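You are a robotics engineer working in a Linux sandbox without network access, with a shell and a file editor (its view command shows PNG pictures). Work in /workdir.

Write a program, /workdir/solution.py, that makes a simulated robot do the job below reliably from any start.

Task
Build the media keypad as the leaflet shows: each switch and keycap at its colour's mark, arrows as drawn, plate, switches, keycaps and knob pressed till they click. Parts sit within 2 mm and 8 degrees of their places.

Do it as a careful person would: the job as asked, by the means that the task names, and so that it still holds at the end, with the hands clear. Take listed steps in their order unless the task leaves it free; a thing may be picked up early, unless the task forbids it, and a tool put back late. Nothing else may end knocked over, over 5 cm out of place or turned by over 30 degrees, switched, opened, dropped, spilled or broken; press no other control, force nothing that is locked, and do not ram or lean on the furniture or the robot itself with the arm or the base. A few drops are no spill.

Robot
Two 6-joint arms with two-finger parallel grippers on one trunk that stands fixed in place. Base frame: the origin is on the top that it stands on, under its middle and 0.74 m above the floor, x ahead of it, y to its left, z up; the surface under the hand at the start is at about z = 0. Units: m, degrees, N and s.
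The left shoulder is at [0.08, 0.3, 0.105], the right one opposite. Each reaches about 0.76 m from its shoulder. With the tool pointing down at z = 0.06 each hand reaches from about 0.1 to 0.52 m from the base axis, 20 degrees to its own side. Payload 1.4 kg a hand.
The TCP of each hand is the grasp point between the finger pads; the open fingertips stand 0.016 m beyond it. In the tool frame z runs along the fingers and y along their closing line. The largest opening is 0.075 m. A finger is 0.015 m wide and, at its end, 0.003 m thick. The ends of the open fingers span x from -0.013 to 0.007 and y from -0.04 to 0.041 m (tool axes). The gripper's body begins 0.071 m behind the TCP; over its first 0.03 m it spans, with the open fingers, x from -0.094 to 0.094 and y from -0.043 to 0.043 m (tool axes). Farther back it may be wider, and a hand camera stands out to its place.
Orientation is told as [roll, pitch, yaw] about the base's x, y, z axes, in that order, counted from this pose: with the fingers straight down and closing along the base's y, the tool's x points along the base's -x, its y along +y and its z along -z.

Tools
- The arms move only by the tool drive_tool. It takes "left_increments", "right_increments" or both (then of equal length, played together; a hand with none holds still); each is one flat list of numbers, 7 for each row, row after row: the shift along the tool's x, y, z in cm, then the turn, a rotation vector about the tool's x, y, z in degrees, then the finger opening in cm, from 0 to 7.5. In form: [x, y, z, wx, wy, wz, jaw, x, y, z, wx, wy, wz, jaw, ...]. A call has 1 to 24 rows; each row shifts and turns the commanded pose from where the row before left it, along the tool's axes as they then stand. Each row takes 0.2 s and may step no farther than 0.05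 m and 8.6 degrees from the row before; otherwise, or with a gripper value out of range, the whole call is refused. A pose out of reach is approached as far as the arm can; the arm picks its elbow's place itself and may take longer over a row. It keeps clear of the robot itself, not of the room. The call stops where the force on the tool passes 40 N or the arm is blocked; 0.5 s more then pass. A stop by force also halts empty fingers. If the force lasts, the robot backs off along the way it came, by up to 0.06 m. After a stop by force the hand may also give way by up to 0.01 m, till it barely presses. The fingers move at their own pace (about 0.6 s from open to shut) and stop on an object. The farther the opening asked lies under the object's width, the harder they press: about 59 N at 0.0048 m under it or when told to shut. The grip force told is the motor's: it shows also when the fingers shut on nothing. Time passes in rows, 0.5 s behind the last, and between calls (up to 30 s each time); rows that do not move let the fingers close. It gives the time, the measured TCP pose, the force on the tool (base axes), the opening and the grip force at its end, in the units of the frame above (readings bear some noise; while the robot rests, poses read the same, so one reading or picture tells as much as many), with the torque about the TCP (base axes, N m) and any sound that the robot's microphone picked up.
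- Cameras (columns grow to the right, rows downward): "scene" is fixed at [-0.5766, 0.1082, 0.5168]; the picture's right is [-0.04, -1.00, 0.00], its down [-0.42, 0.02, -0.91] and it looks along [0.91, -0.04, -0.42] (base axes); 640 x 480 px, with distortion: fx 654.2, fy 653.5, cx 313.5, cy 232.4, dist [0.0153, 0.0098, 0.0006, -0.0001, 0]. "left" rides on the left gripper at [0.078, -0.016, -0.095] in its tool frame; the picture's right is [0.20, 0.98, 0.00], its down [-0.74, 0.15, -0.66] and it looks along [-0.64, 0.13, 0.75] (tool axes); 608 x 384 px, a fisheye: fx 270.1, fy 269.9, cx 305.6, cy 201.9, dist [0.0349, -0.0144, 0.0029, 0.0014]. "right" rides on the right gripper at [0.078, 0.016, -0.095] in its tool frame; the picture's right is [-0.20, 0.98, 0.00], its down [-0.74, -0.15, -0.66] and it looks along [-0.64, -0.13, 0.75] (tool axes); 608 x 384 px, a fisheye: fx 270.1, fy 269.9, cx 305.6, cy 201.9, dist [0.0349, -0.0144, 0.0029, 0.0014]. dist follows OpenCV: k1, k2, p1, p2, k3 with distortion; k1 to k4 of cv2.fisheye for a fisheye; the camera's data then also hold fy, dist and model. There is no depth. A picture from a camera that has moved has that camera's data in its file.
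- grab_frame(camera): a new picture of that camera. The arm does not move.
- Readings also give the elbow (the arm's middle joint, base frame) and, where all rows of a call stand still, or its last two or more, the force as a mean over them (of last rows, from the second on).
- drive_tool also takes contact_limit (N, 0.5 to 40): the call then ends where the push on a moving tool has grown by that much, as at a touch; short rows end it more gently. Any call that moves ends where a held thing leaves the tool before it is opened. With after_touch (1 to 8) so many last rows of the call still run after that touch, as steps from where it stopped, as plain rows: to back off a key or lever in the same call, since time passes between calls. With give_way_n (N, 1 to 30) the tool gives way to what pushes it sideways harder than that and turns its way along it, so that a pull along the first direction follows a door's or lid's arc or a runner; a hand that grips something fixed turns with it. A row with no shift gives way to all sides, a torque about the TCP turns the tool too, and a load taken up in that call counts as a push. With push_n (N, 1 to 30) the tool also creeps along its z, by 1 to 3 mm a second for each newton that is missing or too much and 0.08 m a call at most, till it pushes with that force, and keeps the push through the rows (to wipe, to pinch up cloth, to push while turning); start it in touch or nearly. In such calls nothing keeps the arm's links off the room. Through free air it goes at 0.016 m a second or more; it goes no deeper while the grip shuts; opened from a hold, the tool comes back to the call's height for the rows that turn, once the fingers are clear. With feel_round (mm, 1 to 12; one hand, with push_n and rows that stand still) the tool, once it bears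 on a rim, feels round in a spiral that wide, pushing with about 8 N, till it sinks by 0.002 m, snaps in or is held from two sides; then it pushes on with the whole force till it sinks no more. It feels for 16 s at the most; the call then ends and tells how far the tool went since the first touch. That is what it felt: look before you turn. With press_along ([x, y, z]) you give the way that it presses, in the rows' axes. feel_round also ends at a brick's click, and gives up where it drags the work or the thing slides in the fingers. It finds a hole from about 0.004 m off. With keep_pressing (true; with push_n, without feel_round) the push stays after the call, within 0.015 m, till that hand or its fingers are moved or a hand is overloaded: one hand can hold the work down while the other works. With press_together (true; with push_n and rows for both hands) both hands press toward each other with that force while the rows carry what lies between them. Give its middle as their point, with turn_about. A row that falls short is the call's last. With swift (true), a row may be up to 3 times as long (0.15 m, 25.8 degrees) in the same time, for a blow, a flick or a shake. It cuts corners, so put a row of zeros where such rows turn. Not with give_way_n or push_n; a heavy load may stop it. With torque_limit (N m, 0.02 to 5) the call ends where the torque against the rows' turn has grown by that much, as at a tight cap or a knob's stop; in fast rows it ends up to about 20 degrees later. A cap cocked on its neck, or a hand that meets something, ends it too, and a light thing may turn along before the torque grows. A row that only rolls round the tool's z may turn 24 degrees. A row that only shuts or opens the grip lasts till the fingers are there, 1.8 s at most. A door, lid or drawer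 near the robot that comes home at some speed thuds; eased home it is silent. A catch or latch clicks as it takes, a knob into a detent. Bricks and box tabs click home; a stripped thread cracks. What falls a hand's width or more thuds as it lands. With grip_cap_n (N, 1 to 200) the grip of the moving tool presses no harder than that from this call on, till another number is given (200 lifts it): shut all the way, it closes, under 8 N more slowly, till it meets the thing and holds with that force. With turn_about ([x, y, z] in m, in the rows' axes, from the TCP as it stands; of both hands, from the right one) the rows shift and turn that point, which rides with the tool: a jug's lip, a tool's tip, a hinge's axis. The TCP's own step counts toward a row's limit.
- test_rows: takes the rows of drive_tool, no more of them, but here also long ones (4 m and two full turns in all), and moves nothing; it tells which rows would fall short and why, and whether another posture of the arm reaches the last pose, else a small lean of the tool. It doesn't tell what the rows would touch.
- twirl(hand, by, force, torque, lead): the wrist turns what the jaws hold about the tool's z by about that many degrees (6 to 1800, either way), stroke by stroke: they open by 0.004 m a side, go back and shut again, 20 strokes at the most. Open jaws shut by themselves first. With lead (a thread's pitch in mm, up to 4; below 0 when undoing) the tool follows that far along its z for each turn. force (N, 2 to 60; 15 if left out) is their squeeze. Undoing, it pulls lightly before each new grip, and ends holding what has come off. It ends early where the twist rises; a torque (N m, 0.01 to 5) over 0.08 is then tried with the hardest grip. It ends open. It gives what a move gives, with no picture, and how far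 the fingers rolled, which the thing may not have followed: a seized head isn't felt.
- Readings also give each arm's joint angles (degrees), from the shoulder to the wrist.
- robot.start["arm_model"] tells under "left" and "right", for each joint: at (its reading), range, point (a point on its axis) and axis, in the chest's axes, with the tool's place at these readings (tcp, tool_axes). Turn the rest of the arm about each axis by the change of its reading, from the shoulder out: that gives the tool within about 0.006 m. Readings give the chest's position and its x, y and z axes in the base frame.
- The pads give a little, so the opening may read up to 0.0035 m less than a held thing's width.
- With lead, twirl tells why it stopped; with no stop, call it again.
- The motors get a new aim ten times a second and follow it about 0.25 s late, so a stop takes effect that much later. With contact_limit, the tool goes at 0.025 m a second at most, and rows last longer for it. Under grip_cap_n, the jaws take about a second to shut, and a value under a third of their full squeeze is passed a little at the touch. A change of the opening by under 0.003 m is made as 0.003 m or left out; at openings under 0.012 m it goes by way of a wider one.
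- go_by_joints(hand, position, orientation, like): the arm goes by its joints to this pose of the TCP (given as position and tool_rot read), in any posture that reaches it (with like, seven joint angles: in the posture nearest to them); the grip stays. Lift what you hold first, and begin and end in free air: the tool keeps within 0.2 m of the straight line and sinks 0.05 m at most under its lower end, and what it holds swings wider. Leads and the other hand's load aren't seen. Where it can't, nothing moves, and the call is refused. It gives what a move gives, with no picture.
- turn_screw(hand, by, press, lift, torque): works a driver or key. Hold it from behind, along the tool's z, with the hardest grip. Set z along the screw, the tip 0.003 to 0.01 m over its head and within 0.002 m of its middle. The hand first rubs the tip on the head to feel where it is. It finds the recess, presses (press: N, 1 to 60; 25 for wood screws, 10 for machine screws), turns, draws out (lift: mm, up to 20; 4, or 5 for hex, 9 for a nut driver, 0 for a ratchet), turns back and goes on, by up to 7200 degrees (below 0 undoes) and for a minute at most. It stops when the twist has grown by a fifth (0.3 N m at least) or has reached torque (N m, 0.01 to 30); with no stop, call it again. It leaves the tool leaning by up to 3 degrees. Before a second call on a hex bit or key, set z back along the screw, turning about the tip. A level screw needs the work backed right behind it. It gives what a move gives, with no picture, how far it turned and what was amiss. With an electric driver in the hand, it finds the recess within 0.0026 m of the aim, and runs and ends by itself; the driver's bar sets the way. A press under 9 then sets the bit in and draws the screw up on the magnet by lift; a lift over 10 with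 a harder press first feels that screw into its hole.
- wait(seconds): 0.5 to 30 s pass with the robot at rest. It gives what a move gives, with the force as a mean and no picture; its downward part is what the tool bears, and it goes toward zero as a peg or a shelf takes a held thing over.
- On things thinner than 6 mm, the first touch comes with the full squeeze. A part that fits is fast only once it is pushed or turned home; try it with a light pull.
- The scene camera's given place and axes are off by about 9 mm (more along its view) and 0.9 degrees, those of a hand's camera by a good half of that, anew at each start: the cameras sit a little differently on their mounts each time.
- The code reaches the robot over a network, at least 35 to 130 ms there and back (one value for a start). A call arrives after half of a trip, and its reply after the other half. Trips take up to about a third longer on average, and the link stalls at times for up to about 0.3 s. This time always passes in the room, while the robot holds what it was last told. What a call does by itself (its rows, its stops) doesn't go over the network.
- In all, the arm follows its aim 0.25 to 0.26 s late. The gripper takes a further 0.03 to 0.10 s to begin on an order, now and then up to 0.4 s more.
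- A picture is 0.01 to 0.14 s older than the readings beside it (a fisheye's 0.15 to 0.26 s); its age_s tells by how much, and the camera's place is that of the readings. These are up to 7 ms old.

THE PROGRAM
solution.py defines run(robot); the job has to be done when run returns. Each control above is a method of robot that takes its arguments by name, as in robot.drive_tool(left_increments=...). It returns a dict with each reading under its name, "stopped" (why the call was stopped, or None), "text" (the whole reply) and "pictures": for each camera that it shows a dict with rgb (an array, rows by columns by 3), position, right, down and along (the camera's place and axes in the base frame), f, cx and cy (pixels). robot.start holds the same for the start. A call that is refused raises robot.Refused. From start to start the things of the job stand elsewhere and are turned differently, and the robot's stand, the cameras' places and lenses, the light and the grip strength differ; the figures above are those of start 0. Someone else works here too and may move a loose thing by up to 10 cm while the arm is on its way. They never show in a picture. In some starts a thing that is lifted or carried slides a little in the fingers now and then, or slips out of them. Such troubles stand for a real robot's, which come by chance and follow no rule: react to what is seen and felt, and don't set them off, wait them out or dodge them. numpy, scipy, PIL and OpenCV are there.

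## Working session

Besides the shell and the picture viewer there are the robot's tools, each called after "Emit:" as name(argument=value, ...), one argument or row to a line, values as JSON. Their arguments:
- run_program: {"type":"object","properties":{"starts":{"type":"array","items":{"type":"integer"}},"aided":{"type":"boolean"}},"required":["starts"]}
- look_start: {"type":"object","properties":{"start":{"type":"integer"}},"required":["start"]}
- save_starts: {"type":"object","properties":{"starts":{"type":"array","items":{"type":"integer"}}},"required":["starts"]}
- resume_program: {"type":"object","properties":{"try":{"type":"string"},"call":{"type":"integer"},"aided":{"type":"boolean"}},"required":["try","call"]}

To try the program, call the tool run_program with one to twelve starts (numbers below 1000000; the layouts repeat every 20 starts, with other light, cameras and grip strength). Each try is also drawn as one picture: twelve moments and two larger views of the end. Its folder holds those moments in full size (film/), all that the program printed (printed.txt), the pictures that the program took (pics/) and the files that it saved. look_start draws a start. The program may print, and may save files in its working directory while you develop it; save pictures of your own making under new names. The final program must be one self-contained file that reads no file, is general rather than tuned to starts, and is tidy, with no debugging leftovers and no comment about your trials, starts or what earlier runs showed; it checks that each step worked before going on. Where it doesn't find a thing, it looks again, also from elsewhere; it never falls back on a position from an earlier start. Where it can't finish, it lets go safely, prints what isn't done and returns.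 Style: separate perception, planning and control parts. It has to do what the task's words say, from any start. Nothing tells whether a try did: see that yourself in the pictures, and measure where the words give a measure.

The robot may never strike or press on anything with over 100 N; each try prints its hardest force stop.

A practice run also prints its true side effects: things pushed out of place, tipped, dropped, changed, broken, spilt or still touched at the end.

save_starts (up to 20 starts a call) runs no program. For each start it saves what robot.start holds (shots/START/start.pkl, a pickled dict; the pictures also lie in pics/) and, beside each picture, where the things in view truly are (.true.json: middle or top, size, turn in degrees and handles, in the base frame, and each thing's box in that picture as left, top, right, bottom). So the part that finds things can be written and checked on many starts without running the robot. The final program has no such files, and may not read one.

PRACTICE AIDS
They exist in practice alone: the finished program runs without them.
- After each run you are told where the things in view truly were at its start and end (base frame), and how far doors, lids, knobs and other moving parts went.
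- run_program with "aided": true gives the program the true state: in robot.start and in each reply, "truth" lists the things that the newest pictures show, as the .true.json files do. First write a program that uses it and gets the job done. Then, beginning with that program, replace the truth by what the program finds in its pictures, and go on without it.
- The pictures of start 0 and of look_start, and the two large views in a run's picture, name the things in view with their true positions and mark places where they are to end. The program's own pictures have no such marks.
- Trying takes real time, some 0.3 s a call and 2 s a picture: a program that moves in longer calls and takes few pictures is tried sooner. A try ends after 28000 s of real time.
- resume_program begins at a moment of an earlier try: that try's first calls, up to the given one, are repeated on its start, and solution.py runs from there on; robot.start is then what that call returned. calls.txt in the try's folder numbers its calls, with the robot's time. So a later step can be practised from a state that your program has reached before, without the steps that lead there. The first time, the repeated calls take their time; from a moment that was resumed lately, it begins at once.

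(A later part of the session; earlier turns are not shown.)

```bash
cd /workdir; cat src/a_geometry.py src/b_shapes.py
```

```text
"""Builds the media keypad: board, plate, five switches, five keycaps and the knob.

Lengths are in mm and angles in degrees unless said otherwise. A pose is a 4x4 matrix.
A twist is a shift and a rotation vector (rad) about a frame's own origin, in its parent's axes.
"""
import itertools
from dataclasses import dataclass

import cv2
import numpy as np
from scipy.linalg import block_diag
from scipy.spatial import ConvexHull
from scipy.spatial.transform import Rotation

# ======================================================================================
# Geometry
# ======================================================================================

DEG = np.pi / 180
X, Y, Z = np.eye(3)
POINTING_DOWN = np.diag([-1.0, 1.0, -1.0])


def spin(vector):
    """Rotation matrix of a rotation vector (rad)."""
    return cv2.Rodrigues(np.array(vector, float))[0]


def spin_about(axis, angles):
    """Rotation matrices about the axis of that number, for one angle (rad) or a stack of them."""
    cross = np.cross(np.eye(3), np.eye(3)[axis])
    angles = np.asarray(angles)[..., None, None]
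    return np.eye(3) + np.sin(angles) * cross + (1 - np.cos(angles)) * cross @ cross


def spin_vector(rotation):
    return Rotation.from_matrix(rotation).as_rotvec()


def pose(position=(0, 0, 0), rotation=None):
    matrix = np.eye(4)
    matrix[:3, 3] = position
    if rotation is not None:
        matrix[:3, :3] = rotation
    return matrix


def turn(axis, degrees):
    return pose(rotation=spin(axis * degrees * DEG))


def shift(x=0.0, y=0.0, z=0.0):
    return pose((x, y, z))


def inverse(frame):
    return pose(-frame[:3, :3].T @ frame[:3, 3], frame[:3, :3].T)


def apply(frame, points):
    """Points in the parent of one frame, or of each of a stack of frames."""
    if frame.ndim == 2:
        return np.asarray(points, float) @ frame[:3, :3].T + frame[:3, 3]
    return points @ frame[:, :3, :3].transpose(0, 2, 1) + frame[:, None, :3, 3]


def moved(frame, twist):
    return pose(frame[:3, 3] + twist[:3], spin(twist[3:]) @ frame[:3, :3])


def twist_between(start, end):
    return np.r_[end[:3, 3] - start[:3, 3], spin_vector(end[:3, :3] @ start[:3, :3].T)]


def gap(start, end):
    """Distance and angle between two poses."""
    twist = twist_between(start, end)
    return np.linalg.norm(twist[:3]), np.linalg.norm(twist[3:]) / DEG


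def carried_twist(lever):
    """Matrix that takes a body's twist to the twist of a frame at that lever from its origin."""
    matrix = np.eye(6)
    matrix[:3, 3:] = np.cross(np.eye(3), lever).T
    return matrix


def twist_axes(rotation):
    return np.kron(np.eye(2), rotation)


def unit(vectors):
    return vectors / (np.linalg.norm(vectors, axis=-1, keepdims=True) + 1e-12)


def spread(shifts, turns):
    """Covariance of a twist from its standard deviations in mm and degrees."""
    return np.diag(np.r_[np.ones(3) * shifts, np.ones(3) * turns * DEG] ** 2)


def ramp(values, low, high):
    """Rises from 0 at low to 1 at high."""
    return np.clip((values - low) / (high - low), 0, 1)


def tilt(frames):
    """Angle between the vertical and the z axis of a frame, or of each of a stack of them."""
    return np.arccos(frames[..., 2, 2].clip(-1, 1)) / DEG


def distance_to_segment(points, start, end):
    along = end - start
    share = (((points - start) * along).sum(-1, keepdims=True) / (along * along).sum(-1, keepdims=True)).clip(0, 1)
    return np.linalg.norm(points - start - share * along, axis=-1)


class Solid:
    """A convex body of one tone, with convex holes through it. With no step its edges are not looked for."""

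    def __init__(self, tone, vertices, holes=(), step=1.5):
        self.tone, self.step = tone, step
        self.vertices = np.array(vertices, float)
        self.holes = [Solid(tone, hole, step=step and min(step, 2.5)) for hole in holes]
        self.centre = self.vertices.mean(0)
        self.radius = np.linalg.norm(self.vertices - self.centre, axis=1).max()
        hull = ConvexHull(self.vertices)
        self.planes = hull.equations[np.unique(hull.equations.round(4), axis=0, return_index=True)[1]]
        edges = [np.delete(hull.simplices[face], corner)
                 for face, neighbours in enumerate(hull.neighbors)
                 for corner, other in enumerate(neighbours)
                 if other > face and hull.equations[face, :3] @ hull.equations[other, :3] < 0.9999]
        self.samples = self._sample(np.array(edges), step)

    def placed(self, frame, step):
        return Solid(self.tone, apply(frame, self.vertices), [apply(frame, hole.vertices) for hole in self.holes], step)

    def _sample(self, edges, step):
        """Points along the edges, as the edge's two vertices, the share of the way and the count."""
        lengths = np.linalg.norm(self.vertices[edges[:, 1]] - self.vertices[edges[:, 0]], axis=1)
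        counts = (np.maximum(1, np.round(lengths / (step or 1))) * (lengths > 0.3) * bool(step)).astype(int)
        shares = np.array([(k + 0.5) / n for n in counts for k in range(n)])
        return (*np.repeat(edges, counts, axis=0).T, shares, np.repeat(counts, counts))

    def edge_points(self):
        """Points on all edges, and the piece of edge that each stands for."""
        first, second, shares, counts = self.samples
        along = self.vertices[second] - self.vertices[first]
        own = (self.vertices[first] + shares[:, None] * along, along / counts[:, None])
        return [np.vstack(part) for part in zip(own, *(hole.edge_points() for hole in self.holes))]

    def _span(self, eye, rays):
        slope = rays @ self.planes[:, :3].T
        slope[slope == 0] = 1e-12
        reach = -(self.planes[:, :3] @ eye + self.planes[:, 3]) / slope
        return np.where(slope < 0, reach, 0).max(1), np.where(slope > 0, reach, np.inf).min(1)

    def depth(self, eye, rays):
        """How far each ray goes till it meets the solid; infinite where it misses."""
        depth = np.full(len(rays), np.inf)
        offset = self.centre - eye
        near = np.flatnonzero(offset @ offset - (rays @ offset) ** 2 < self.radius ** 2)
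        if len(near):
            enter, leave = self._span(eye, rays[near])
            for hole in self.holes:
                start, end = hole._span(eye, rays[near])
                enter = np.where((start <= enter + 1e-4) & (enter < end), end + 1e-4, enter)
            depth[near] = np.where(enter < leave, enter, np.inf)
        return depth


def ring(radius, z, x=0.0, y=0.0, sides=16):
    angles = np.arange(sides) * 2 * np.pi / sides
    radius = radius / np.cos(np.pi / sides) ** (2 / 3)
    return np.c_[x + radius * np.cos(angles), y + radius * np.sin(angles), np.full(sides, z)]


def rectangle(half_x, half_y, z, x=0.0, y=0.0, corner=0.0):
    """Outline of a level rectangle with rounded corners."""
    angles = np.array([0, 45, 90]) * DEG if corner else np.zeros(1)
    quarter = np.c_[half_x + corner * (np.cos(angles) - 1), half_y + corner * (np.sin(angles) - 1)]
    outline = np.vstack([quarter * signs for signs in itertools.product((1, -1), repeat=2)])
    return np.c_[outline + (x, y), np.full(len(outline), z)]


def prism(outline, height):
    return np.vstack([outline, outline + height * Z])


# ======================================================================================
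# The parts and the robot, as known beforehand
# ======================================================================================
# The keypad's x points toward the knob and the colour marks lie at -y. Each part's origin
# is the middle of its lowest face when it stands as it will in the keypad.

COLOURS = ("red", "yellow", "green", "blue", "purple")
KEY_X = dict(zip(COLOURS, (-64, -41, -18, 5, 28)))
KNOB_X = 58
PINS = ((-81, 15), (-81, -15), (81, 0))
G = dict(cl=87.4, cw=22.6, cb=3, ct=12, cr=15.3, nr=3.7, nz=15.4, pr=2.2, pz=21.8, ptr=0.8, pt=24, rl=72, ry=15.6, rw=3.5, cc=1.5, bl=88, bw=23.95, bt=1.4, bc=3, bh=2.88, bk=2.27, eh=6, ez=6.6, sr=3, sz=19, pth=5.1, win0=7.3, mz=0.03, pl=89, pw=26, pc=3.5, win=7.17, ph=2.92, mw=6.96, mh=2.95, my=-19, n0=34, n1=46, ny=15, por=1.9, poz=3, lo0=6.6, lo1=6.97, loc=0.94, fz=7.56, fl=7.68, fc=0, ft=1.09, h0=7.66, h1=6.58, hc=1.84, hz=13.95, st=2.63, stc=0, stz=17.98, k0=9.03, k1=7.71, kc0=2.23, kc1=1.95, kz=10.93, dot=3.1, sq=2.85, t0=-2.18, t1=3.28, th=4.25, d0=-4.04, d1=-0.29, d2=0.23, d3=4.04, dh=2.88, kr=10.66, kh=14.9, kt=10.4, kth=14.4)


def bore(radius, height, x, y=0):
    return prism(ring(radius, 0, x, y, 12), height)


def case_shape():
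    solids = [Solid("black", prism(rectangle(G['cl'], G['cw'], G['cb'], corner=G['cc']), G['ct'] - G['cb']), step=4)]
    solids += [Solid("black", prism(rectangle(G['rl'], G['rw'], G['ct'], y=y), G['cr'] - G['ct']), step=8) for y in (-G['ry'], G['ry'])]
    solids.append(Solid("black", prism(rectangle(88, 23.5, 0), 4), step=None))
    for x, y in PINS:
        solids.append(Solid("brass", prism(ring(G['nr'], G['ct'], x, y, 12), G['nz'] - G['ct'])))
        solids.append(Solid("brass", np.vstack([ring(G['pr'], G['nz'], x, y, 12), ring(G['pr'], G['pz'], x, y, 12), ring(G['ptr'], G['pt'], x, y, 12)])))
    return solids


def board_shape():
    holes = [bore(G['bh'], G['bt'], *pin) for pin in PINS] + [bore(G['bk'], G['bt'], x) for x in KEY_X.values()]
    return [Solid("board", prism(rectangle(G['bl'], G['bw'], 0, corner=G['bc']), G['bt']), holes, step=4),
            Solid("steel", prism(rectangle(G['eh'], G['eh'], G['bt'], KNOB_X), G['ez'] - G['bt']), step=None),
            Solid("steel", prism(ring(G['sr'], G['ez'], KNOB_X, 0, 12), G['sz'] - G['ez'])),
            Solid("steel", prism(rectangle(4.5, 3.7, G['bt'], 40, 20.5), 3.2), step=None)]


def plate_shape():
    low = 5 - G['pth']
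    holes = [prism(ring(G['ph'], low, *pin, 12), G['pth']) for pin in PINS]
    holes += [np.vstack([rectangle(G['win0'], G['win0'], low, x), rectangle(G['win'], G['win'], 5, x)]) for x in (*KEY_X.values(), KNOB_X)]
    holes.append(prism(rectangle((G['n1'] - G['n0']) / 2, 6, low, (G['n1'] + G['n0']) / 2, G['ny'] + 6), G['pth']))
    marks = [Solid(colour, prism(rectangle(G['mw'], G['mh'], 5, x, G['my']), G['mz']), step=3) for colour, x in KEY_X.items()]
    return [Solid("white", prism(rectangle(G['pl'], G['pw'], low, corner=G['pc']), G['pth']), holes, step=4), *marks]


def taper(low_half, low_z, high_half, high_z, corner):
    return np.vstack([rectangle(low_half, low_half, low_z, corner=corner), rectangle(high_half, high_half, high_z, corner=corner)])


def switch_shape(colour):
    return [Solid("black", prism(ring(G['por'], 0, sides=8), G['poz'])),
            Solid("black", taper(G['lo0'], G['poz'], G['lo1'], G['fz'], G['loc'])),
            Solid(colour, taper(G['fl'], G['fz'], G['fl'], G['fz'] + G['ft'], G['fc'])),
            Solid(colour, taper(G['h0'], G['fz'] + G['ft'], G['h1'], G['hz'], G['hc'])),
            Solid("white", taper(G['st'], G['hz'], G['st'], G['stz'], G['stc']), step=1.2)]


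def keycap_shape(colour):
    top = G['kz']

    def arrow(back, tip, half):
        return np.array([(back, -half, top), (back, half, top), (tip, 0, top)])

    double = [arrow(G['d0'], G['d1'], G['dh']), arrow(G['d2'], G['d3'], G['dh'])]
    signs = {"red": [ring(G['dot'], top, sides=12)], "yellow": [part * (-1, 1, 1) for part in double],
             "green": [arrow(G['t0'], G['t1'], G['th'])], "blue": double, "purple": [rectangle(G['sq'], G['sq'], top)]}
    body = np.vstack([rectangle(G['k0'], G['k0'], 0, corner=G['kc0']), rectangle(G['k1'], G['k1'], top, corner=G['kc1'])])
    return [Solid(colour, body), *(Solid("white", prism(sign, 0.05), step=1.2) for sign in signs[colour])]


def knob_shape():
    return [Solid("black", np.vstack([ring(G['kr'], 0, sides=24), ring(G['kr'], G['kth'], sides=24), ring(G['kt'], G['kh'], sides=24)]), step=2.5)]


# One finger in the tool's frame, with its pad at y = 0: its cross sections from tip to root.
TIP_X, TIP_Z = 1.5, 15.5
FINGER = ([(6.9, 0, TIP_Z), (6.9, 2.8, TIP_Z), (-3.9, 0, TIP_Z), (-3.9, 2.8, TIP_Z), (-15.7, 0, 2.6)],
          [(7.05, 0.86, -11.7), (7.05, 7.5, -11.7), (-28.7, 0.86, -11.7), (-28.7, 4, -11.7)],
          [(7, 3.4, -53.9), (7, 25.2, -53.9), (-66.3, 3.4, -53.9), (-66.3, 8, -53.9)],
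          [(7, 4.4, -78.4), (7, 25, -78.4), (-86, 4.4, -78.4), (-86, 12, -78.4)])


def fingers_shape(opening):
    return [Solid("finger", (np.array(low + high) + opening / 2 * Y) * (1, side, 1), step=3)
            for side in (1, -1) for low, high in zip(FINGER, FINGER[1:])]


def hand_probes(opening):
    """Points on the outside of the fingers, the gripper's body, the camera and the wrist."""
    heights = (-78.4, -53.9, -11.7, 2.6, TIP_Z)
    sections = [(7, 25, -86, 12), (7, 25, -66, 8), (7, 7.5, -29, 4), (7, 5, -16, 2), (7, 2.8, -3.9, 2.8)]
    finger = [(7, 0, TIP_Z), (-3.9, 0, TIP_Z), (-16, 0, 2.6)]
    for z in (TIP_Z, 9, 2.6, -4.5, -12, -25, -40, -54, -71):
        corners = np.array([np.interp(z, heights, values) for values in zip(*sections)])
        finger += [(*point, z) for point in np.linspace(corners[:2], corners[2:], 4)]
    finger = np.array(finger) + opening / 2 * Y
    boxes = (((-92, 10), (-45, 0, 45), (-72, -101)), ((63, 97), (-33, 33), (-83, -117)), ((-80, -8), (-36, 36), (-140, -210)))
    return np.vstack([finger, finger * (1, -1, 1), *(list(itertools.product(*box)) for box in boxes)])


def hand_balls(opening, sign):
    """Centres and radii of the balls that the robot keeps clear of itself."""
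    finger = np.array([(0, 0, 8, 11), (-10, -1, -31, 26), (-13, 8, -65, 29), (-78, 10, -63, 24)]) + (0, opening / 2, 0, 0)
    balls = np.vstack([finger, finger * (1, -1, 1, 1), (-43, 0, -119, 32), (-48, 0, -180, 43), (84, sign * 19, -115, 20)])
    return balls[:, :3], balls[:, 3]


@dataclass
class Design:
    """What the leaflet tells of a part, and how it is handled."""

    name: str
    solids: list
    tone: str               # the colour by which it is spotted
    seat: tuple = ()        # its origin in the keypad
    turns: tuple = (0,)     # the turns about its upright at which it looks the same
    rests: tuple = ()       # the other ways in which it may lie, as turns about its x and y
    widths: dict = None     # for each turn of the fingers about its upright, the width between them
    grip: tuple = ()        # the point that is gripped
    floor: float = 0        # how low the fingers may reach on it
    rim: float = 0          # how high over its seat it is caught when the aim is off
    force: float = 0        # the hardest push (N) to make it click; none where it only lies in place

    def resting(self):
        """Its poses on a level top, upright first."""
        points = np.vstack([solid.vertices for solid in self.solids])
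        frames = [turn(X, roll) @ turn(Y, pitch) for roll, pitch in ((0, 0), *self.rests)]
        return [shift(z=-apply(frame, points)[:, 2].min()) @ frame for frame in frames]

    def grasps(self):
        """Tool poses in its frame, with their widths. However the tool is pitched, it reaches to the floor."""
        for yaw, width in self.widths.items():
            for pitch in range(-180, 180, 15):
                slant = abs((pitch + 45) % 90 - 45) * DEG
                depth = (self.grip[2] - self.floor - 5.4 * np.sin(slant)) / np.cos(slant)
                axes = turn(Z, yaw) @ pose(rotation=POINTING_DOWN) @ turn(Y, pitch)
                yield shift(*self.grip) @ axes @ shift(-TIP_X, 0, depth - TIP_Z), width


def designs():
    """The case, then the other parts in the leaflet's order."""
    quarters = (0, 90, 180, 270)
    yield Design("keypad case", case_shape(), "brass")
    yield Design("circuit board", board_shape(), "green", (0, 0, 15.4), rests=((0, 12), (0, -12), (0, 25), (0, -25)),
                 widths=dict.fromkeys(quarters, 12), grip=(KNOB_X, 0, 4.5), floor=2.8, rim=8.6)
    yield Design("switch plate", plate_shape(), "white", (0, 0, 17),
                 widths={0: 52, 180: 52}, grip=(0, 0, 2.5), floor=0.8, rim=7, force=32)
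    for colour, x in KEY_X.items():
        yield Design(colour + " key switch", switch_shape(colour), colour, (x, 0, 14.44), quarters, ((0, 99),),
                     widths=dict.fromkeys(quarters, 15.4), grip=(0, 0, 11.5), floor=9, rim=4.6, force=20)
    for colour, x in KEY_X.items():
        yield Design(colour + " keycap", keycap_shape(colour), colour, (x, 0, 30.3),
                     quarters if colour in ("red", "purple") else (0,), ((97, 0), (-97, 0), (0, 97), (0, -97), (180, 0)),
                     widths=dict.fromkeys(quarters, 17.5), grip=(0, 0, 5.5), floor=3.5, rim=2.2, force=24)
    twelfths = tuple(range(0, 360, 30))
    yield Design("volume knob", knob_shape(), "black", (KNOB_X, 0, 24), twelfths, ((0, 90),),
                 widths=dict.fromkeys(twelfths, 21.3), grip=(0, 0, 7.5), floor=5, rim=10.5, force=32)


class Chain:
    """The links of one arm: swivel, shoulder, elbow, wrist pitch, wrist yaw and roll."""

    LOW = np.array([-148, -88, 2, -88, 2, -118.0])
    HIGH = np.array([173, 118, 175, 88, 178, 118.0])
    SHOULDER = np.array([20, 0, 105.0])
    UPPER, FORE, BEND, WRIST = 264.0, 252.25, 13.77, 74.5
    TOOL = np.array([44, 0, 165.9])
    PARKED = np.array([0, -20, 115, 82, 90, 0.0])

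    def __init__(self, side):
        self.sign = 1 if side == "right" else -1
        self.foot = np.array([60, -self.sign * 300.0, 0])

    def skeleton(self, joints):
        """Places of the shoulder, the elbow and the two wrist axes, for one set of joint angles or a stack."""
        swivel, shoulder, elbow, pitch = np.moveaxis(joints, -1, 0)[:4, ..., None] * DEG
        outward = np.cos(swivel) * X + self.sign * np.sin(swivel) * Y
        slopes = (shoulder, shoulder + elbow - self.BEND * DEG, shoulder + elbow + pitch)
        points = [self.foot + self.SHOULDER[0] * outward + self.SHOULDER[2] * Z]
        for length, slope in zip((self.UPPER, self.FORE, self.WRIST), slopes):
            points.append(points[-1] + length * (np.sin(slope) * outward + np.cos(slope) * Z))
        return points

    def tool(self, joints):
        swivel, shoulder, elbow, pitch, yaw, roll = np.moveaxis(joints, -1, 0) * DEG
        axes = (spin_about(2, self.sign * swivel) @ spin_about(1, shoulder + elbow + pitch)
                @ spin_about(0, self.sign * (yaw - np.pi / 2)) @ spin_about(2, self.sign * roll))
        tools = np.tile(np.eye(4), (*np.shape(swivel), 1, 1))
        tools[..., :3, :3], tools[..., :3, 3] = axes, self.skeleton(joints)[-1] + axes @ self.TOOL
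        return tools

    def slopes(self, joints, point=(0, 0, 0)):
        """Twist of a point of the tool per degree of each joint."""
        here, *nudged = self.tool(np.vstack([joints, joints + 0.01 * np.eye(6)])) @ pose(point)
        return np.array([twist_between(here, there) for there in nudged]).T / 0.01

    def joints(self, tools):
        """Joint angles for one tool pose or a stack of them; NaN where out of reach."""
        axes = tools[..., :3, :3]
        wrist = tools[..., :3, 3] - axes @ self.TOOL - self.foot
        swivel = np.arctan2(wrist[..., 1], wrist[..., 0])
        cos, sin = np.cos(swivel)[..., None], np.sin(swivel)[..., None]
        ahead = cos * axes[..., 0, :] + sin * axes[..., 1, :]
        aside = cos * axes[..., 1, :] - sin * axes[..., 0, :]
        slope = np.arctan2(ahead[..., 2], axes[..., 2, 2]) % (2 * np.pi)
        out = np.hypot(wrist[..., 0], wrist[..., 1]) - self.SHOULDER[0] - self.WRIST * np.sin(slope)
        up = wrist[..., 2] - self.SHOULDER[2] - self.WRIST * np.cos(slope)
        fold = (out ** 2 + up ** 2 - self.UPPER ** 2 - self.FORE ** 2) / (2 * self.UPPER * self.FORE)
        fold = np.arccos(np.where(np.abs(fold) < 1, fold, np.nan))
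        shoulder = np.arctan2(out, up) - np.arctan2(self.FORE * np.sin(fold), self.UPPER + self.FORE * np.cos(fold))
        elbow = fold + self.BEND * DEG
        yaw = np.pi / 2 - self.sign * np.arcsin(aside[..., 2].clip(-1, 1))
        roll = self.sign * np.arctan2(aside[..., 0], aside[..., 1])
        return np.stack([self.sign * swivel, shoulder, elbow, slope - shoulder - elbow, yaw, roll], -1) / DEG

    def margin(self, joints):
        """Degrees left to the nearest joint limit or to a stretched elbow."""
        low = np.maximum(self.LOW, (-180, -180, self.BEND + 12, -180, 0, -180))
        return np.nan_to_num(np.minimum(joints - low, self.HIGH - joints).min(-1), nan=-90)

    def clearance(self, joints, centres, radii):
        """Room left between balls on the tool and the robot itself, the other arm being parked."""
        shoulder, elbow, wrist, _ = (point[:, None] for point in self.skeleton(joints))
        hand = apply(self.tool(joints), centres)
        balls = np.concatenate([hand, wrist, (2 * wrist + elbow) / 3], 1) * (1, -self.sign, 1)
        capsules = (((0, 0, 0), (0, 0, 22), 53), ((7, 0, 74), (-257, 0, 674), 23),
                    ((65, 220, 40), (65, 380, 40), 32), ((65, -220, 40), (65, -380, 40), 32),
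                    ((80, -300, 105), (-10, -300, 353), 50), ((210, -300, 160), (215, -300, 250), 60),
                    ((215, -300, 260), (215, -300, 400), 105))
        room = np.min([distance_to_segment(balls, np.array(start), np.array(end)) - radius
                       for start, end, radius in capsules], axis=0) - np.r_[radii, 40, 35]
        return np.minimum(room.min(1), (distance_to_segment(hand, shoulder, elbow) - radii - 43).min(1))
```

```bash
cd /workdir; cat src/c_view.py src/d_belief.py
```

```text
# ======================================================================================
# Perception: pictures and the fitting of shapes to them
# ======================================================================================

HUES = {"red": (1.0, 0.16, 0.14), "yellow": (1.0, 0.72, 0.05), "green": (0.2, 1.0, 0.35),
        "blue": (0.15, 0.42, 1.0), "purple": (0.6, 0.22, 1.0), "board": (0.2, 1.0, 0.45),
        "brass": (1.0, 0.7, 0.1)}
CHROMA = {tone: unit(np.array(rgb) - np.mean(rgb)) for tone, rgb in HUES.items()}
TONES = [*HUES, "white", "black", "steel", "finger", None]
NOTHING = TONES.index(None)


def contrast(inner, outer):
    """Weights on red, green and blue that give more on the inner tone than on the outer one."""
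    grey = np.full(3, 0.58)
    if inner in CHROMA or outer in CHROMA:
        weights = CHROMA.get(inner, 0) - CHROMA.get(outer, 0)
        return unit(weights + 0.7 * grey * ((inner == "white") - (outer == "white")))
    rank = {"black": 0, "finger": 1, None: 2, "steel": 2, "white": 3}
    return grey * np.sign(rank[inner] - rank[outer])


CONTRAST = np.array([[contrast(inner, outer) for outer in TONES] for inner in TONES])


class View:
    """A picture of a hand's fisheye camera, down to the row where the gripper's body begins."""

    def __init__(self, picture):
        self.rgb = picture["rgb"].astype(np.float32)
        self.focal = np.array([picture["f"], picture["fy"]])
        self.centre = np.array([picture["cx"], picture["cy"]])
        self.lens = np.r_[np.array(picture["dist"])[::-1], 1.0]
        self.size = np.array([self.rgb.shape[1], self.centre[1] + 0.38 * self.focal[1]])

    def project(self, points):
        radius = np.hypot(points[..., 0], points[..., 1]) + 1e-12
        angle = np.arctan2(radius, points[..., 2])
        scale = angle * np.polyval(self.lens, angle ** 2) / radius
        return points[..., :2] * scale[..., None] * self.focal + self.centre

    def rays(self, pixels):
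        flat = (np.asarray(pixels, float) - self.centre) / self.focal
        bent = np.linalg.norm(flat, axis=-1, keepdims=True) + 1e-12
        angle = bent
        for _ in range(6):
            angle = bent / np.polyval(self.lens, angle ** 2)
        return np.concatenate([flat * np.sin(angle) / bent, np.cos(angle)], -1)

    def shows(self, pixels, margin=4):
        within = np.linalg.norm((pixels - self.centre) / self.focal, axis=-1) < 1.08
        return within & ((pixels > margin) & (pixels < self.size - 1 - margin)).all(-1)

    def sample(self, pixels, image=None):
        pixels = pixels.astype(np.float32)
        image = self.rgb if image is None else image
        return cv2.remap(image, pixels[..., 0], pixels[..., 1], cv2.INTER_CUBIC)


def cast(scene, rays):
    """Follows rays from the camera into a scene of (solids, pose). Gives depth, tone and entry."""
    depth = np.full(len(rays), np.inf)
    tone = np.full(len(rays), NOTHING)
    entry = np.full(len(rays), -1)
    for index, (solids, frame) in enumerate(scene):
        eye, local = inverse(frame)[:3, 3], rays @ frame[:3, :3]
        for solid in solids:
            found = solid.depth(eye, local)
            nearer = found < depth
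            depth[nearer], tone[nearer], entry[nearer] = found[nearer], TONES.index(solid.tone), index
    return depth, tone, entry


class Outline:
    """The points of a shape at which a picture should show a clean step from one tone to another."""

    CLEAR = 1.8

    def __init__(self, view, solids, frame, others=()):
        self.view = view
        parts = [solid.edge_points() for solid in solids]
        points, pieces = (np.vstack(part) for part in zip(*parts))
        own = np.concatenate([np.full(len(p), TONES.index(s.tone)) for s, (p, _) in zip(solids, parts)])
        seen = apply(frame, points)
        across = unit(np.cross(seen, pieces @ frame[:3, :3].T))
        scene = [(solids, frame), *others]
        index = np.flatnonzero(view.shows(view.project(seen)))

        def tones(reach):
            return [cast(scene, unit(unit(seen[index]) + side * reach * across[index]))[1] for side in (-1, 1)]

        low, high = tones(2e-5)
        step = (low != high) & ((low == own[index]) | (high == own[index]))
        index, low, high = index[step], low[step], high[step]
        wide_low, wide_high = tones(self.CLEAR / view.focal[0])
        clean = (wide_low == low) & (wide_high == high) & CONTRAST[low, high].any(1)
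        self.index, self.low, self.high = index[clean], low[clean], high[clean]
        self.points, self.pieces = points[self.index], pieces[self.index]
        self.weights = CONTRAST[self.high, self.low]

    def __len__(self):
        return len(self.points)

    def place(self, frame):
        """Pixels, their normals toward the second tone, lengths, and movement per twist of the shape."""
        seen = apply(frame, self.points)
        pieces = self.pieces @ frame[:3, :3].T
        pixels = self.view.project(seen)
        slopes = np.stack([self.view.project(seen + 0.01 * axis) - pixels for axis in (X, Y, Z)], -1) / 0.01
        along = np.einsum("nij,nj->ni", slopes, pieces)
        normals = unit(along)[:, ::-1] * (-1, 1)
        pull = np.einsum("ni,nij->nj", normals, slopes)
        jacobian = np.c_[pull, np.cross(seen - frame[:3, 3], pull)]
        return pixels, normals, np.linalg.norm(along, axis=1), jacobian

    def across(self, pixels, normals, offsets):
        """Colours at these offsets along each normal."""
        line = pixels[:, None] + offsets[:, None] * normals[:, None]
        aside = 0.8 * normals[:, None, ::-1] * (-1, 1)
        return sum(self.view.sample(line + k * aside) for k in (-1, 0, 1)) / 3

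    def adapt(self, pixels, normals):
        """Turns the weights toward the steps that the picture shows, since shadows drain colours.

        Gives the expected part of each step.
        """
        colours = self.across(pixels, normals, np.array([-2.2, -1.4, 1.4, 2.2]))
        steps = (colours[:, 2:] - colours[:, :2]).mean(1)
        usual = CONTRAST[self.high, self.low]
        expected = (steps * usual).sum(1)
        self.weights = unit(steps + 3 * usual * expected.clip(0)[:, None])
        return expected

    def search(self, pixels, normals, reach):
        """Looks along each normal for the step. Gives its offset in pixels and its strength."""
        offsets = np.arange(-reach - 1.25, reach + 1.26, 0.25)
        profile = np.einsum("nsc,nc->ns", self.across(pixels, normals, offsets), self.weights)
        steps, offsets = profile[:, 6:] - profile[:, :-6], offsets[3:-3]
        before, here, after = steps[:, :-4], steps[:, 2:-2], steps[:, 4:]
        peaks = np.where((here >= before) & (here >= after), here, 0)
        best = np.argmax(np.sqrt(peaks.clip(0)) * np.exp(-0.5 * (offsets[2:-2] / (0.8 * reach)) ** 2), 1)
        before, here, after, strength = (a[np.arange(len(best)), best] for a in (before, here, after, peaks))
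        fine = 0.25 * (after - before) / np.maximum(2 * here - before - after, 1e-6)
        return offsets[2:-2][best] + fine.clip(-0.5, 0.5), strength.clip(0)


class Fit:
    """A shape's pose in a camera's frame, fitted to the picture from a guess with a covariance."""

    def __init__(self, view, solids, guess, covariance, others=(), start=None, reaches=(4, 3, 2, 1.8, 1.5, 1.5)):
        self.pose = guess if start is None else start
        self.information, self.gradient = np.zeros((6, 6)), np.zeros(6)
        self.support = self.likeness = self.length = 0.0
        prior = np.linalg.inv(covariance + spread(1e-3, 1e-3))
        for stage, reach in enumerate(reaches):
            if stage in (0, 2):
                self.outline = Outline(view, solids, self.pose, others)
            if len(self.outline) < 6:
                self.support = self.likeness = self.length = 0.0
                return
            self._step(reach, prior, twist_between(guess, self.pose))

    def _step(self, reach, prior, drift):
        pixels, normals, lengths, jacobian = self.outline.place(self.pose)
        lengths = lengths.clip(0, 5)
        if reach < 2:
            self.likeness = lengths[self.outline.adapt(pixels, normals) > 4].sum() / lengths.sum()
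        offsets, strength = self.outline.search(pixels, normals, reach)
        trust = lengths / 3 / (0.15 ** 2 + (3.0 / (strength + 1e-3)) ** 2) * (strength > 5)
        twist = np.zeros(6)
        for scale in np.geomspace(reach, reach / 4, 5):
            weights = trust / (1 + ((offsets - jacobian @ twist) / scale) ** 2) ** 2 * min(1, 2.25 / reach ** 2)
            self.information = jacobian.T @ (weights[:, None] * jacobian)
            twist = np.linalg.solve(self.information + prior, jacobian.T @ (weights * offsets) - prior @ drift)
        self.misses = offsets - jacobian @ twist
        self.gradient = jacobian.T @ (weights * self.misses)
        self.agrees = (np.abs(self.misses) < 0.7) & (strength > 6)
        self.length = lengths.sum()
        self.support = lengths[self.agrees].sum() / self.length
        self.pose = moved(self.pose, twist)


SCATTER = np.vstack([np.zeros(6), np.random.default_rng(0).standard_normal((1499, 6))])


def hunt(view, solids, guess, covariance, others=()):
    """Coarse to fine search for the pose, within a covariance, whose outline meets the most steps."""
    outline = Outline(view, solids, guess, others)
    if len(outline) < 6:
        return guess
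    _, normals, _, jacobian = outline.place(guess)
    root = np.linalg.cholesky(covariance + spread(1e-3, 1e-3))
    width = np.sqrt(((jacobian @ root) ** 2).sum(1).mean())
    few = slice(None, None, 1 + len(outline) // 90)
    while width > 1.0:
        reach = max(1.2, 0.25 * width)
        image = cv2.GaussianBlur(view.rgb, (0, 0), 0.6 * reach)
        twists = 1.3 * SCATTER @ root.T
        levers = outline.points[few] @ guess[:3, :3].T
        pixels = view.project(guess[:3, 3] + levers + twists[:, None, :3] + np.cross(twists[:, None, 3:], levers))
        across = reach * normals[few]
        steps = ((view.sample(pixels + across, image) - view.sample(pixels - across, image)) * outline.weights[few]).sum(-1)
        scores = (steps / (np.abs(steps) + 15) * view.shows(pixels)).mean(1) - 0.002 * (SCATTER ** 2).sum(1)
        guess = moved(guess, twists[scores.argmax()])
        root, width = 0.35 * root, 0.35 * width
    return guess


# ======================================================================================
# Perception: what is believed about the arms and the parts
# ======================================================================================


def tool_pose(position, angles):
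    return pose(position, Rotation.from_euler("xyz", angles, degrees=True).as_matrix() @ POINTING_DOWN)


def read_pose(reply, side):
    return tool_pose(np.array(reply[side + "_position"]) * 1000, reply[side + "_tool_rot"])


def read_joints(reply, side, chain):
    """The joint readings, sharpened by the pose reading since both are rounded."""
    joints = np.delete(reply[side + "_joint angles"], 2)
    slopes, trust = chain.slopes(joints), np.linalg.inv(spread(0.06, 0.04))
    miss = twist_between(chain.tool(joints), read_pose(reply, side))
    return joints + np.linalg.solve(slopes.T @ trust @ slopes + np.eye(6) / 0.03 ** 2, slopes.T @ trust @ miss)


class Belief:
    """One Kalman filter over the arms' errors and the parts' poses. Each member owns a block of it."""

    def __init__(self):
        self.members = []
        self.covariance = np.zeros((0, 0))

    def join(self, member, covariance):
        size = len(self.covariance)
        member.block = np.arange(size, size + len(covariance))
        self.members.append(member)
        self.covariance = np.pad(self.covariance, (0, len(covariance)))
        self.loosen(member.block, covariance)

    def blank(self):
        return np.zeros((6, len(self.covariance)))

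    def loosen(self, block, covariance):
        self.covariance[np.ix_(block, block)] += covariance

    def replace(self, block, jacobian, covariance):
        """Makes a block a linear function of the whole state, plus noise."""
        change = np.eye(len(self.covariance))
        change[block] = jacobian
        self.covariance = change @ self.covariance @ change.T
        self.loosen(block, covariance)

    def doubt(self, jacobian):
        return jacobian @ self.covariance @ jacobian.T

    def learn(self, jacobian, information, gradient):
        """Takes in a measurement of jacobian @ state, given as information and information @ miss."""
        gain = self.covariance @ jacobian.T @ np.linalg.inv(np.eye(len(jacobian)) + information @ self.doubt(jacobian))
        change = gain @ gradient
        self.covariance = self.covariance - gain @ information @ jacobian @ self.covariance
        self.covariance = (self.covariance + self.covariance.T) / 2
        for member in self.members:
            member.correct(change[member.block])


class Hand:
    """Where a hand and its camera truly are, given what the motors read.

    Its state is an offset and a gain for each joint, the play of the swivel, the twist of the
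    arm's foot, a wobble for what these leave unexplained near the present posture, and the
    camera's seat on the tool.
    """

    USUAL = np.array([0, 40, 90, 55, 90, 0.0])
    WOBBLE = spread(0.5, 0.15)
    PLAY = 0.15

    def __init__(self, belief, side, start):
        self.belief, self.side, self.chain = belief, side, Chain(side)
        self.joints = read_joints(start, side, self.chain)
        self.opening = start[side + "_grip_width"] * 1000
        self.fingers = fingers_shape(self.opening)
        picture = start["pictures"][side]
        axes = Rotation.from_matrix(np.array([picture[key] for key in ("right", "down", "along")]).T)
        self.seat = inverse(read_pose(start, side)) @ pose(np.array(picture["position"]) * 1000, axes.as_matrix())
        self.errors = np.r_[np.zeros(12), self.PLAY, np.zeros(6)]
        self.wobble = np.zeros(6)
        self.slack = 0.0
        joint_doubt = np.diag(np.r_[1, 0.5, 0.5, 2, 2, 2, np.full(6, 0.004), 0.02] ** 2)
        belief.join(self, block_diag(joint_doubt, spread((7, 7, 3), 0.6), self.WOBBLE, spread(5, 0.35)))
        self.wobble_block, self.seat_block = self.block[19:25], self.block[25:]

    def correct(self, change):
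        self.errors += change[:19]
        self.wobble += change[19:25]
        self.seat = moved(self.seat, change[25:])

    def read(self, reply):
        before, self.joints = self.joints, read_joints(reply, self.side, self.chain)
        opening = reply[self.side + "_grip_width"] * 1000
        if abs(opening - self.opening) > 0.15:
            self.opening, self.fingers = opening, fingers_shape(opening)
        distance, angle = gap(self.chain.tool(before), self.chain.tool(self.joints))
        if distance > 0.25 or angle > 0.15:
            self.slack = np.clip(self.slack - (self.joints[0] - before[0]) / self.PLAY, -1, 1)
            keep = np.exp(-0.03 - distance / 200 - angle / 60)
            self.wobble *= keep
            fade = self.belief.blank()
            fade[:, self.wobble_block] = keep * np.eye(6)
            self.belief.replace(self.wobble_block, fade, (1 - keep ** 2) * self.WOBBLE)

    def _foot_error(self, errors):
        return moved(pose(self.chain.foot), errors[13:]) @ pose(-self.chain.foot)

    def _true_pose(self, joints, errors):
        joints = joints + errors[:6] + errors[6:12] * (joints - self.USUAL)
        joints[0] += errors[12] * self.slack
        return moved(self._foot_error(errors) @ self.chain.tool(joints), self.wobble)

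    @property
    def pose(self):
        return self._true_pose(self.joints, self.errors)

    @property
    def camera(self):
        return self.pose @ self.seat

    def tools_at(self, joints):
        """Where the tool would truly be at these readings."""
        return self._foot_error(self.errors) @ self.chain.tool(joints + self.errors[:6] + self.errors[6:12] * (joints - self.USUAL))

    def joints_for(self, tools):
        """What the joints should read for the tool to be truly at a pose."""
        joints = self.chain.joints(inverse(self._foot_error(self.errors)) @ tools)
        return self.USUAL + (joints - self.errors[:6] - self.USUAL) / (1 + self.errors[6:12])

    def joints_near(self, tool, point, free=(0, 1, 2, 3, 4, 5)):
        """The same for a pose close by. With four free joints, only a point's place and the yaw are met."""
        joints, free = self.joints.copy(), list(free)
        rows = [0, 1, 2, 5] if len(free) == 4 else slice(None)
        for _ in range(3):
            miss = twist_between(self._true_pose(joints, self.errors) @ pose(point), tool @ pose(point))
            joints[free] += np.linalg.solve(self.chain.slopes(joints, point)[rows][:, free], miss[rows])
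        return joints

    def jacobian(self):
        """The tool's twist per change of the state."""
        here, jacobian = self.pose, self.belief.blank()
        for index, nudge in zip(self.block, 1e-4 * np.eye(19)):
            jacobian[:, index] = twist_between(here, self._true_pose(self.joints, self.errors + nudge)) / 1e-4
        jacobian[:, self.wobble_block] = np.eye(6)
        return jacobian

    def riding(self, frame, block):
        """Pose and Jacobian in the room of a frame that rides on the tool."""
        tool = self.pose
        jacobian = carried_twist(tool[:3, :3] @ frame[:3, 3]) @ self.jacobian()
        jacobian[:, block] = twist_axes(tool[:3, :3])
        return tool @ frame, jacobian


def relative(base, other):
    """Pose and Jacobian of one frame in another, from those of both in the room."""
    (base_pose, base_jacobian), (other_pose, other_jacobian) = base, other
    difference = other_jacobian - carried_twist(other_pose[:3, 3] - base_pose[:3, 3]) @ base_jacobian
    return inverse(base_pose) @ other_pose, twist_axes(base_pose[:3, :3].T) @ difference


class Part:
    """A part of the keypad. Its frame is told in the room, or in the tool of the hand that holds it."""

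    def __init__(self, belief, design):
        self.belief, self.design, self.name = belief, design, design.name
        self.frame = self.holder = self.last_seen = None
        self.solids = design.solids
        self.points = np.vstack([solid.vertices for solid in self.solids])
        self.radius = np.linalg.norm(self.points, axis=1).max()
        self.large = self.radius > 50
        belief.join(self, np.zeros((6, 6)))

    def correct(self, change):
        if self.frame is not None:
            self.frame = moved(self.frame, change)

    @property
    def pose(self):
        return self.holder.pose @ self.frame if self.holder else self.frame

    def contour(self):
        """A coarse grid of points over the box around it."""
        spans = zip(self.points.min(0), self.points.max(0))
        return np.array(list(itertools.product(*(np.linspace(low, high, int((high - low) / 25) + 2) for low, high in spans))))

    def located(self):
        if self.holder:
            return self.holder.riding(self.frame, self.block)
        jacobian = self.belief.blank()
        jacobian[:, self.block] = np.eye(6)
        return self.frame, jacobian

    def put(self, frame, covariance):
        self.frame, self.holder = frame, None
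        self.belief.replace(self.block, self.belief.blank(), covariance)

    def pass_to(self, hand, covariance):
        """Tells the part in another hand's frame, or in the room's."""
        place = self.located()
        self.frame, jacobian = relative((hand.pose, hand.jacobian()), place) if hand else place
        self.holder = hand
        self.belief.replace(self.block, jacobian, covariance)


    def grip(self, hand, grasp):
        """Passes the part to a hand whose pads have centred it and squared it up."""
        self.pass_to(hand, spread((0.4, 2, 0.4), (2, 2, 4)))
        pinch = apply(grasp, (TIP_X, 0, TIP_Z))
        miss = twist_between(self.frame, inverse(grasp))
        miss[1] = -apply(self.frame, pinch)[1]
        jacobian = self.belief.blank()
        jacobian[:, self.block] = np.eye(6)
        jacobian[1, self.block] = carried_twist(self.frame[:3, :3] @ pinch)[1]
        information = np.diag([0, 1 / 0.3, 0, 1 / (1.5 * DEG), 0, 1 / DEG]) ** 2
        self.belief.learn(jacobian, information, information @ miss)

    def loosen(self, shifts, turns):
        self.belief.loosen(self.block, spread(shifts, turns))

    def forget(self):
        self.last_seen, self.frame, self.holder = self.pose[:3, 3], None, None

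    def take_on(self, part, frame):
        """Makes a mounted part a piece of this one. A large part covers what lies below, except the pins."""
        if part.large:
            self.solids = [solid.placed(np.eye(4), solid.step if solid.tone == "brass" else None) for solid in self.solids]
        self.solids = self.solids + [solid.placed(frame, solid.step) for solid in part.solids]
```

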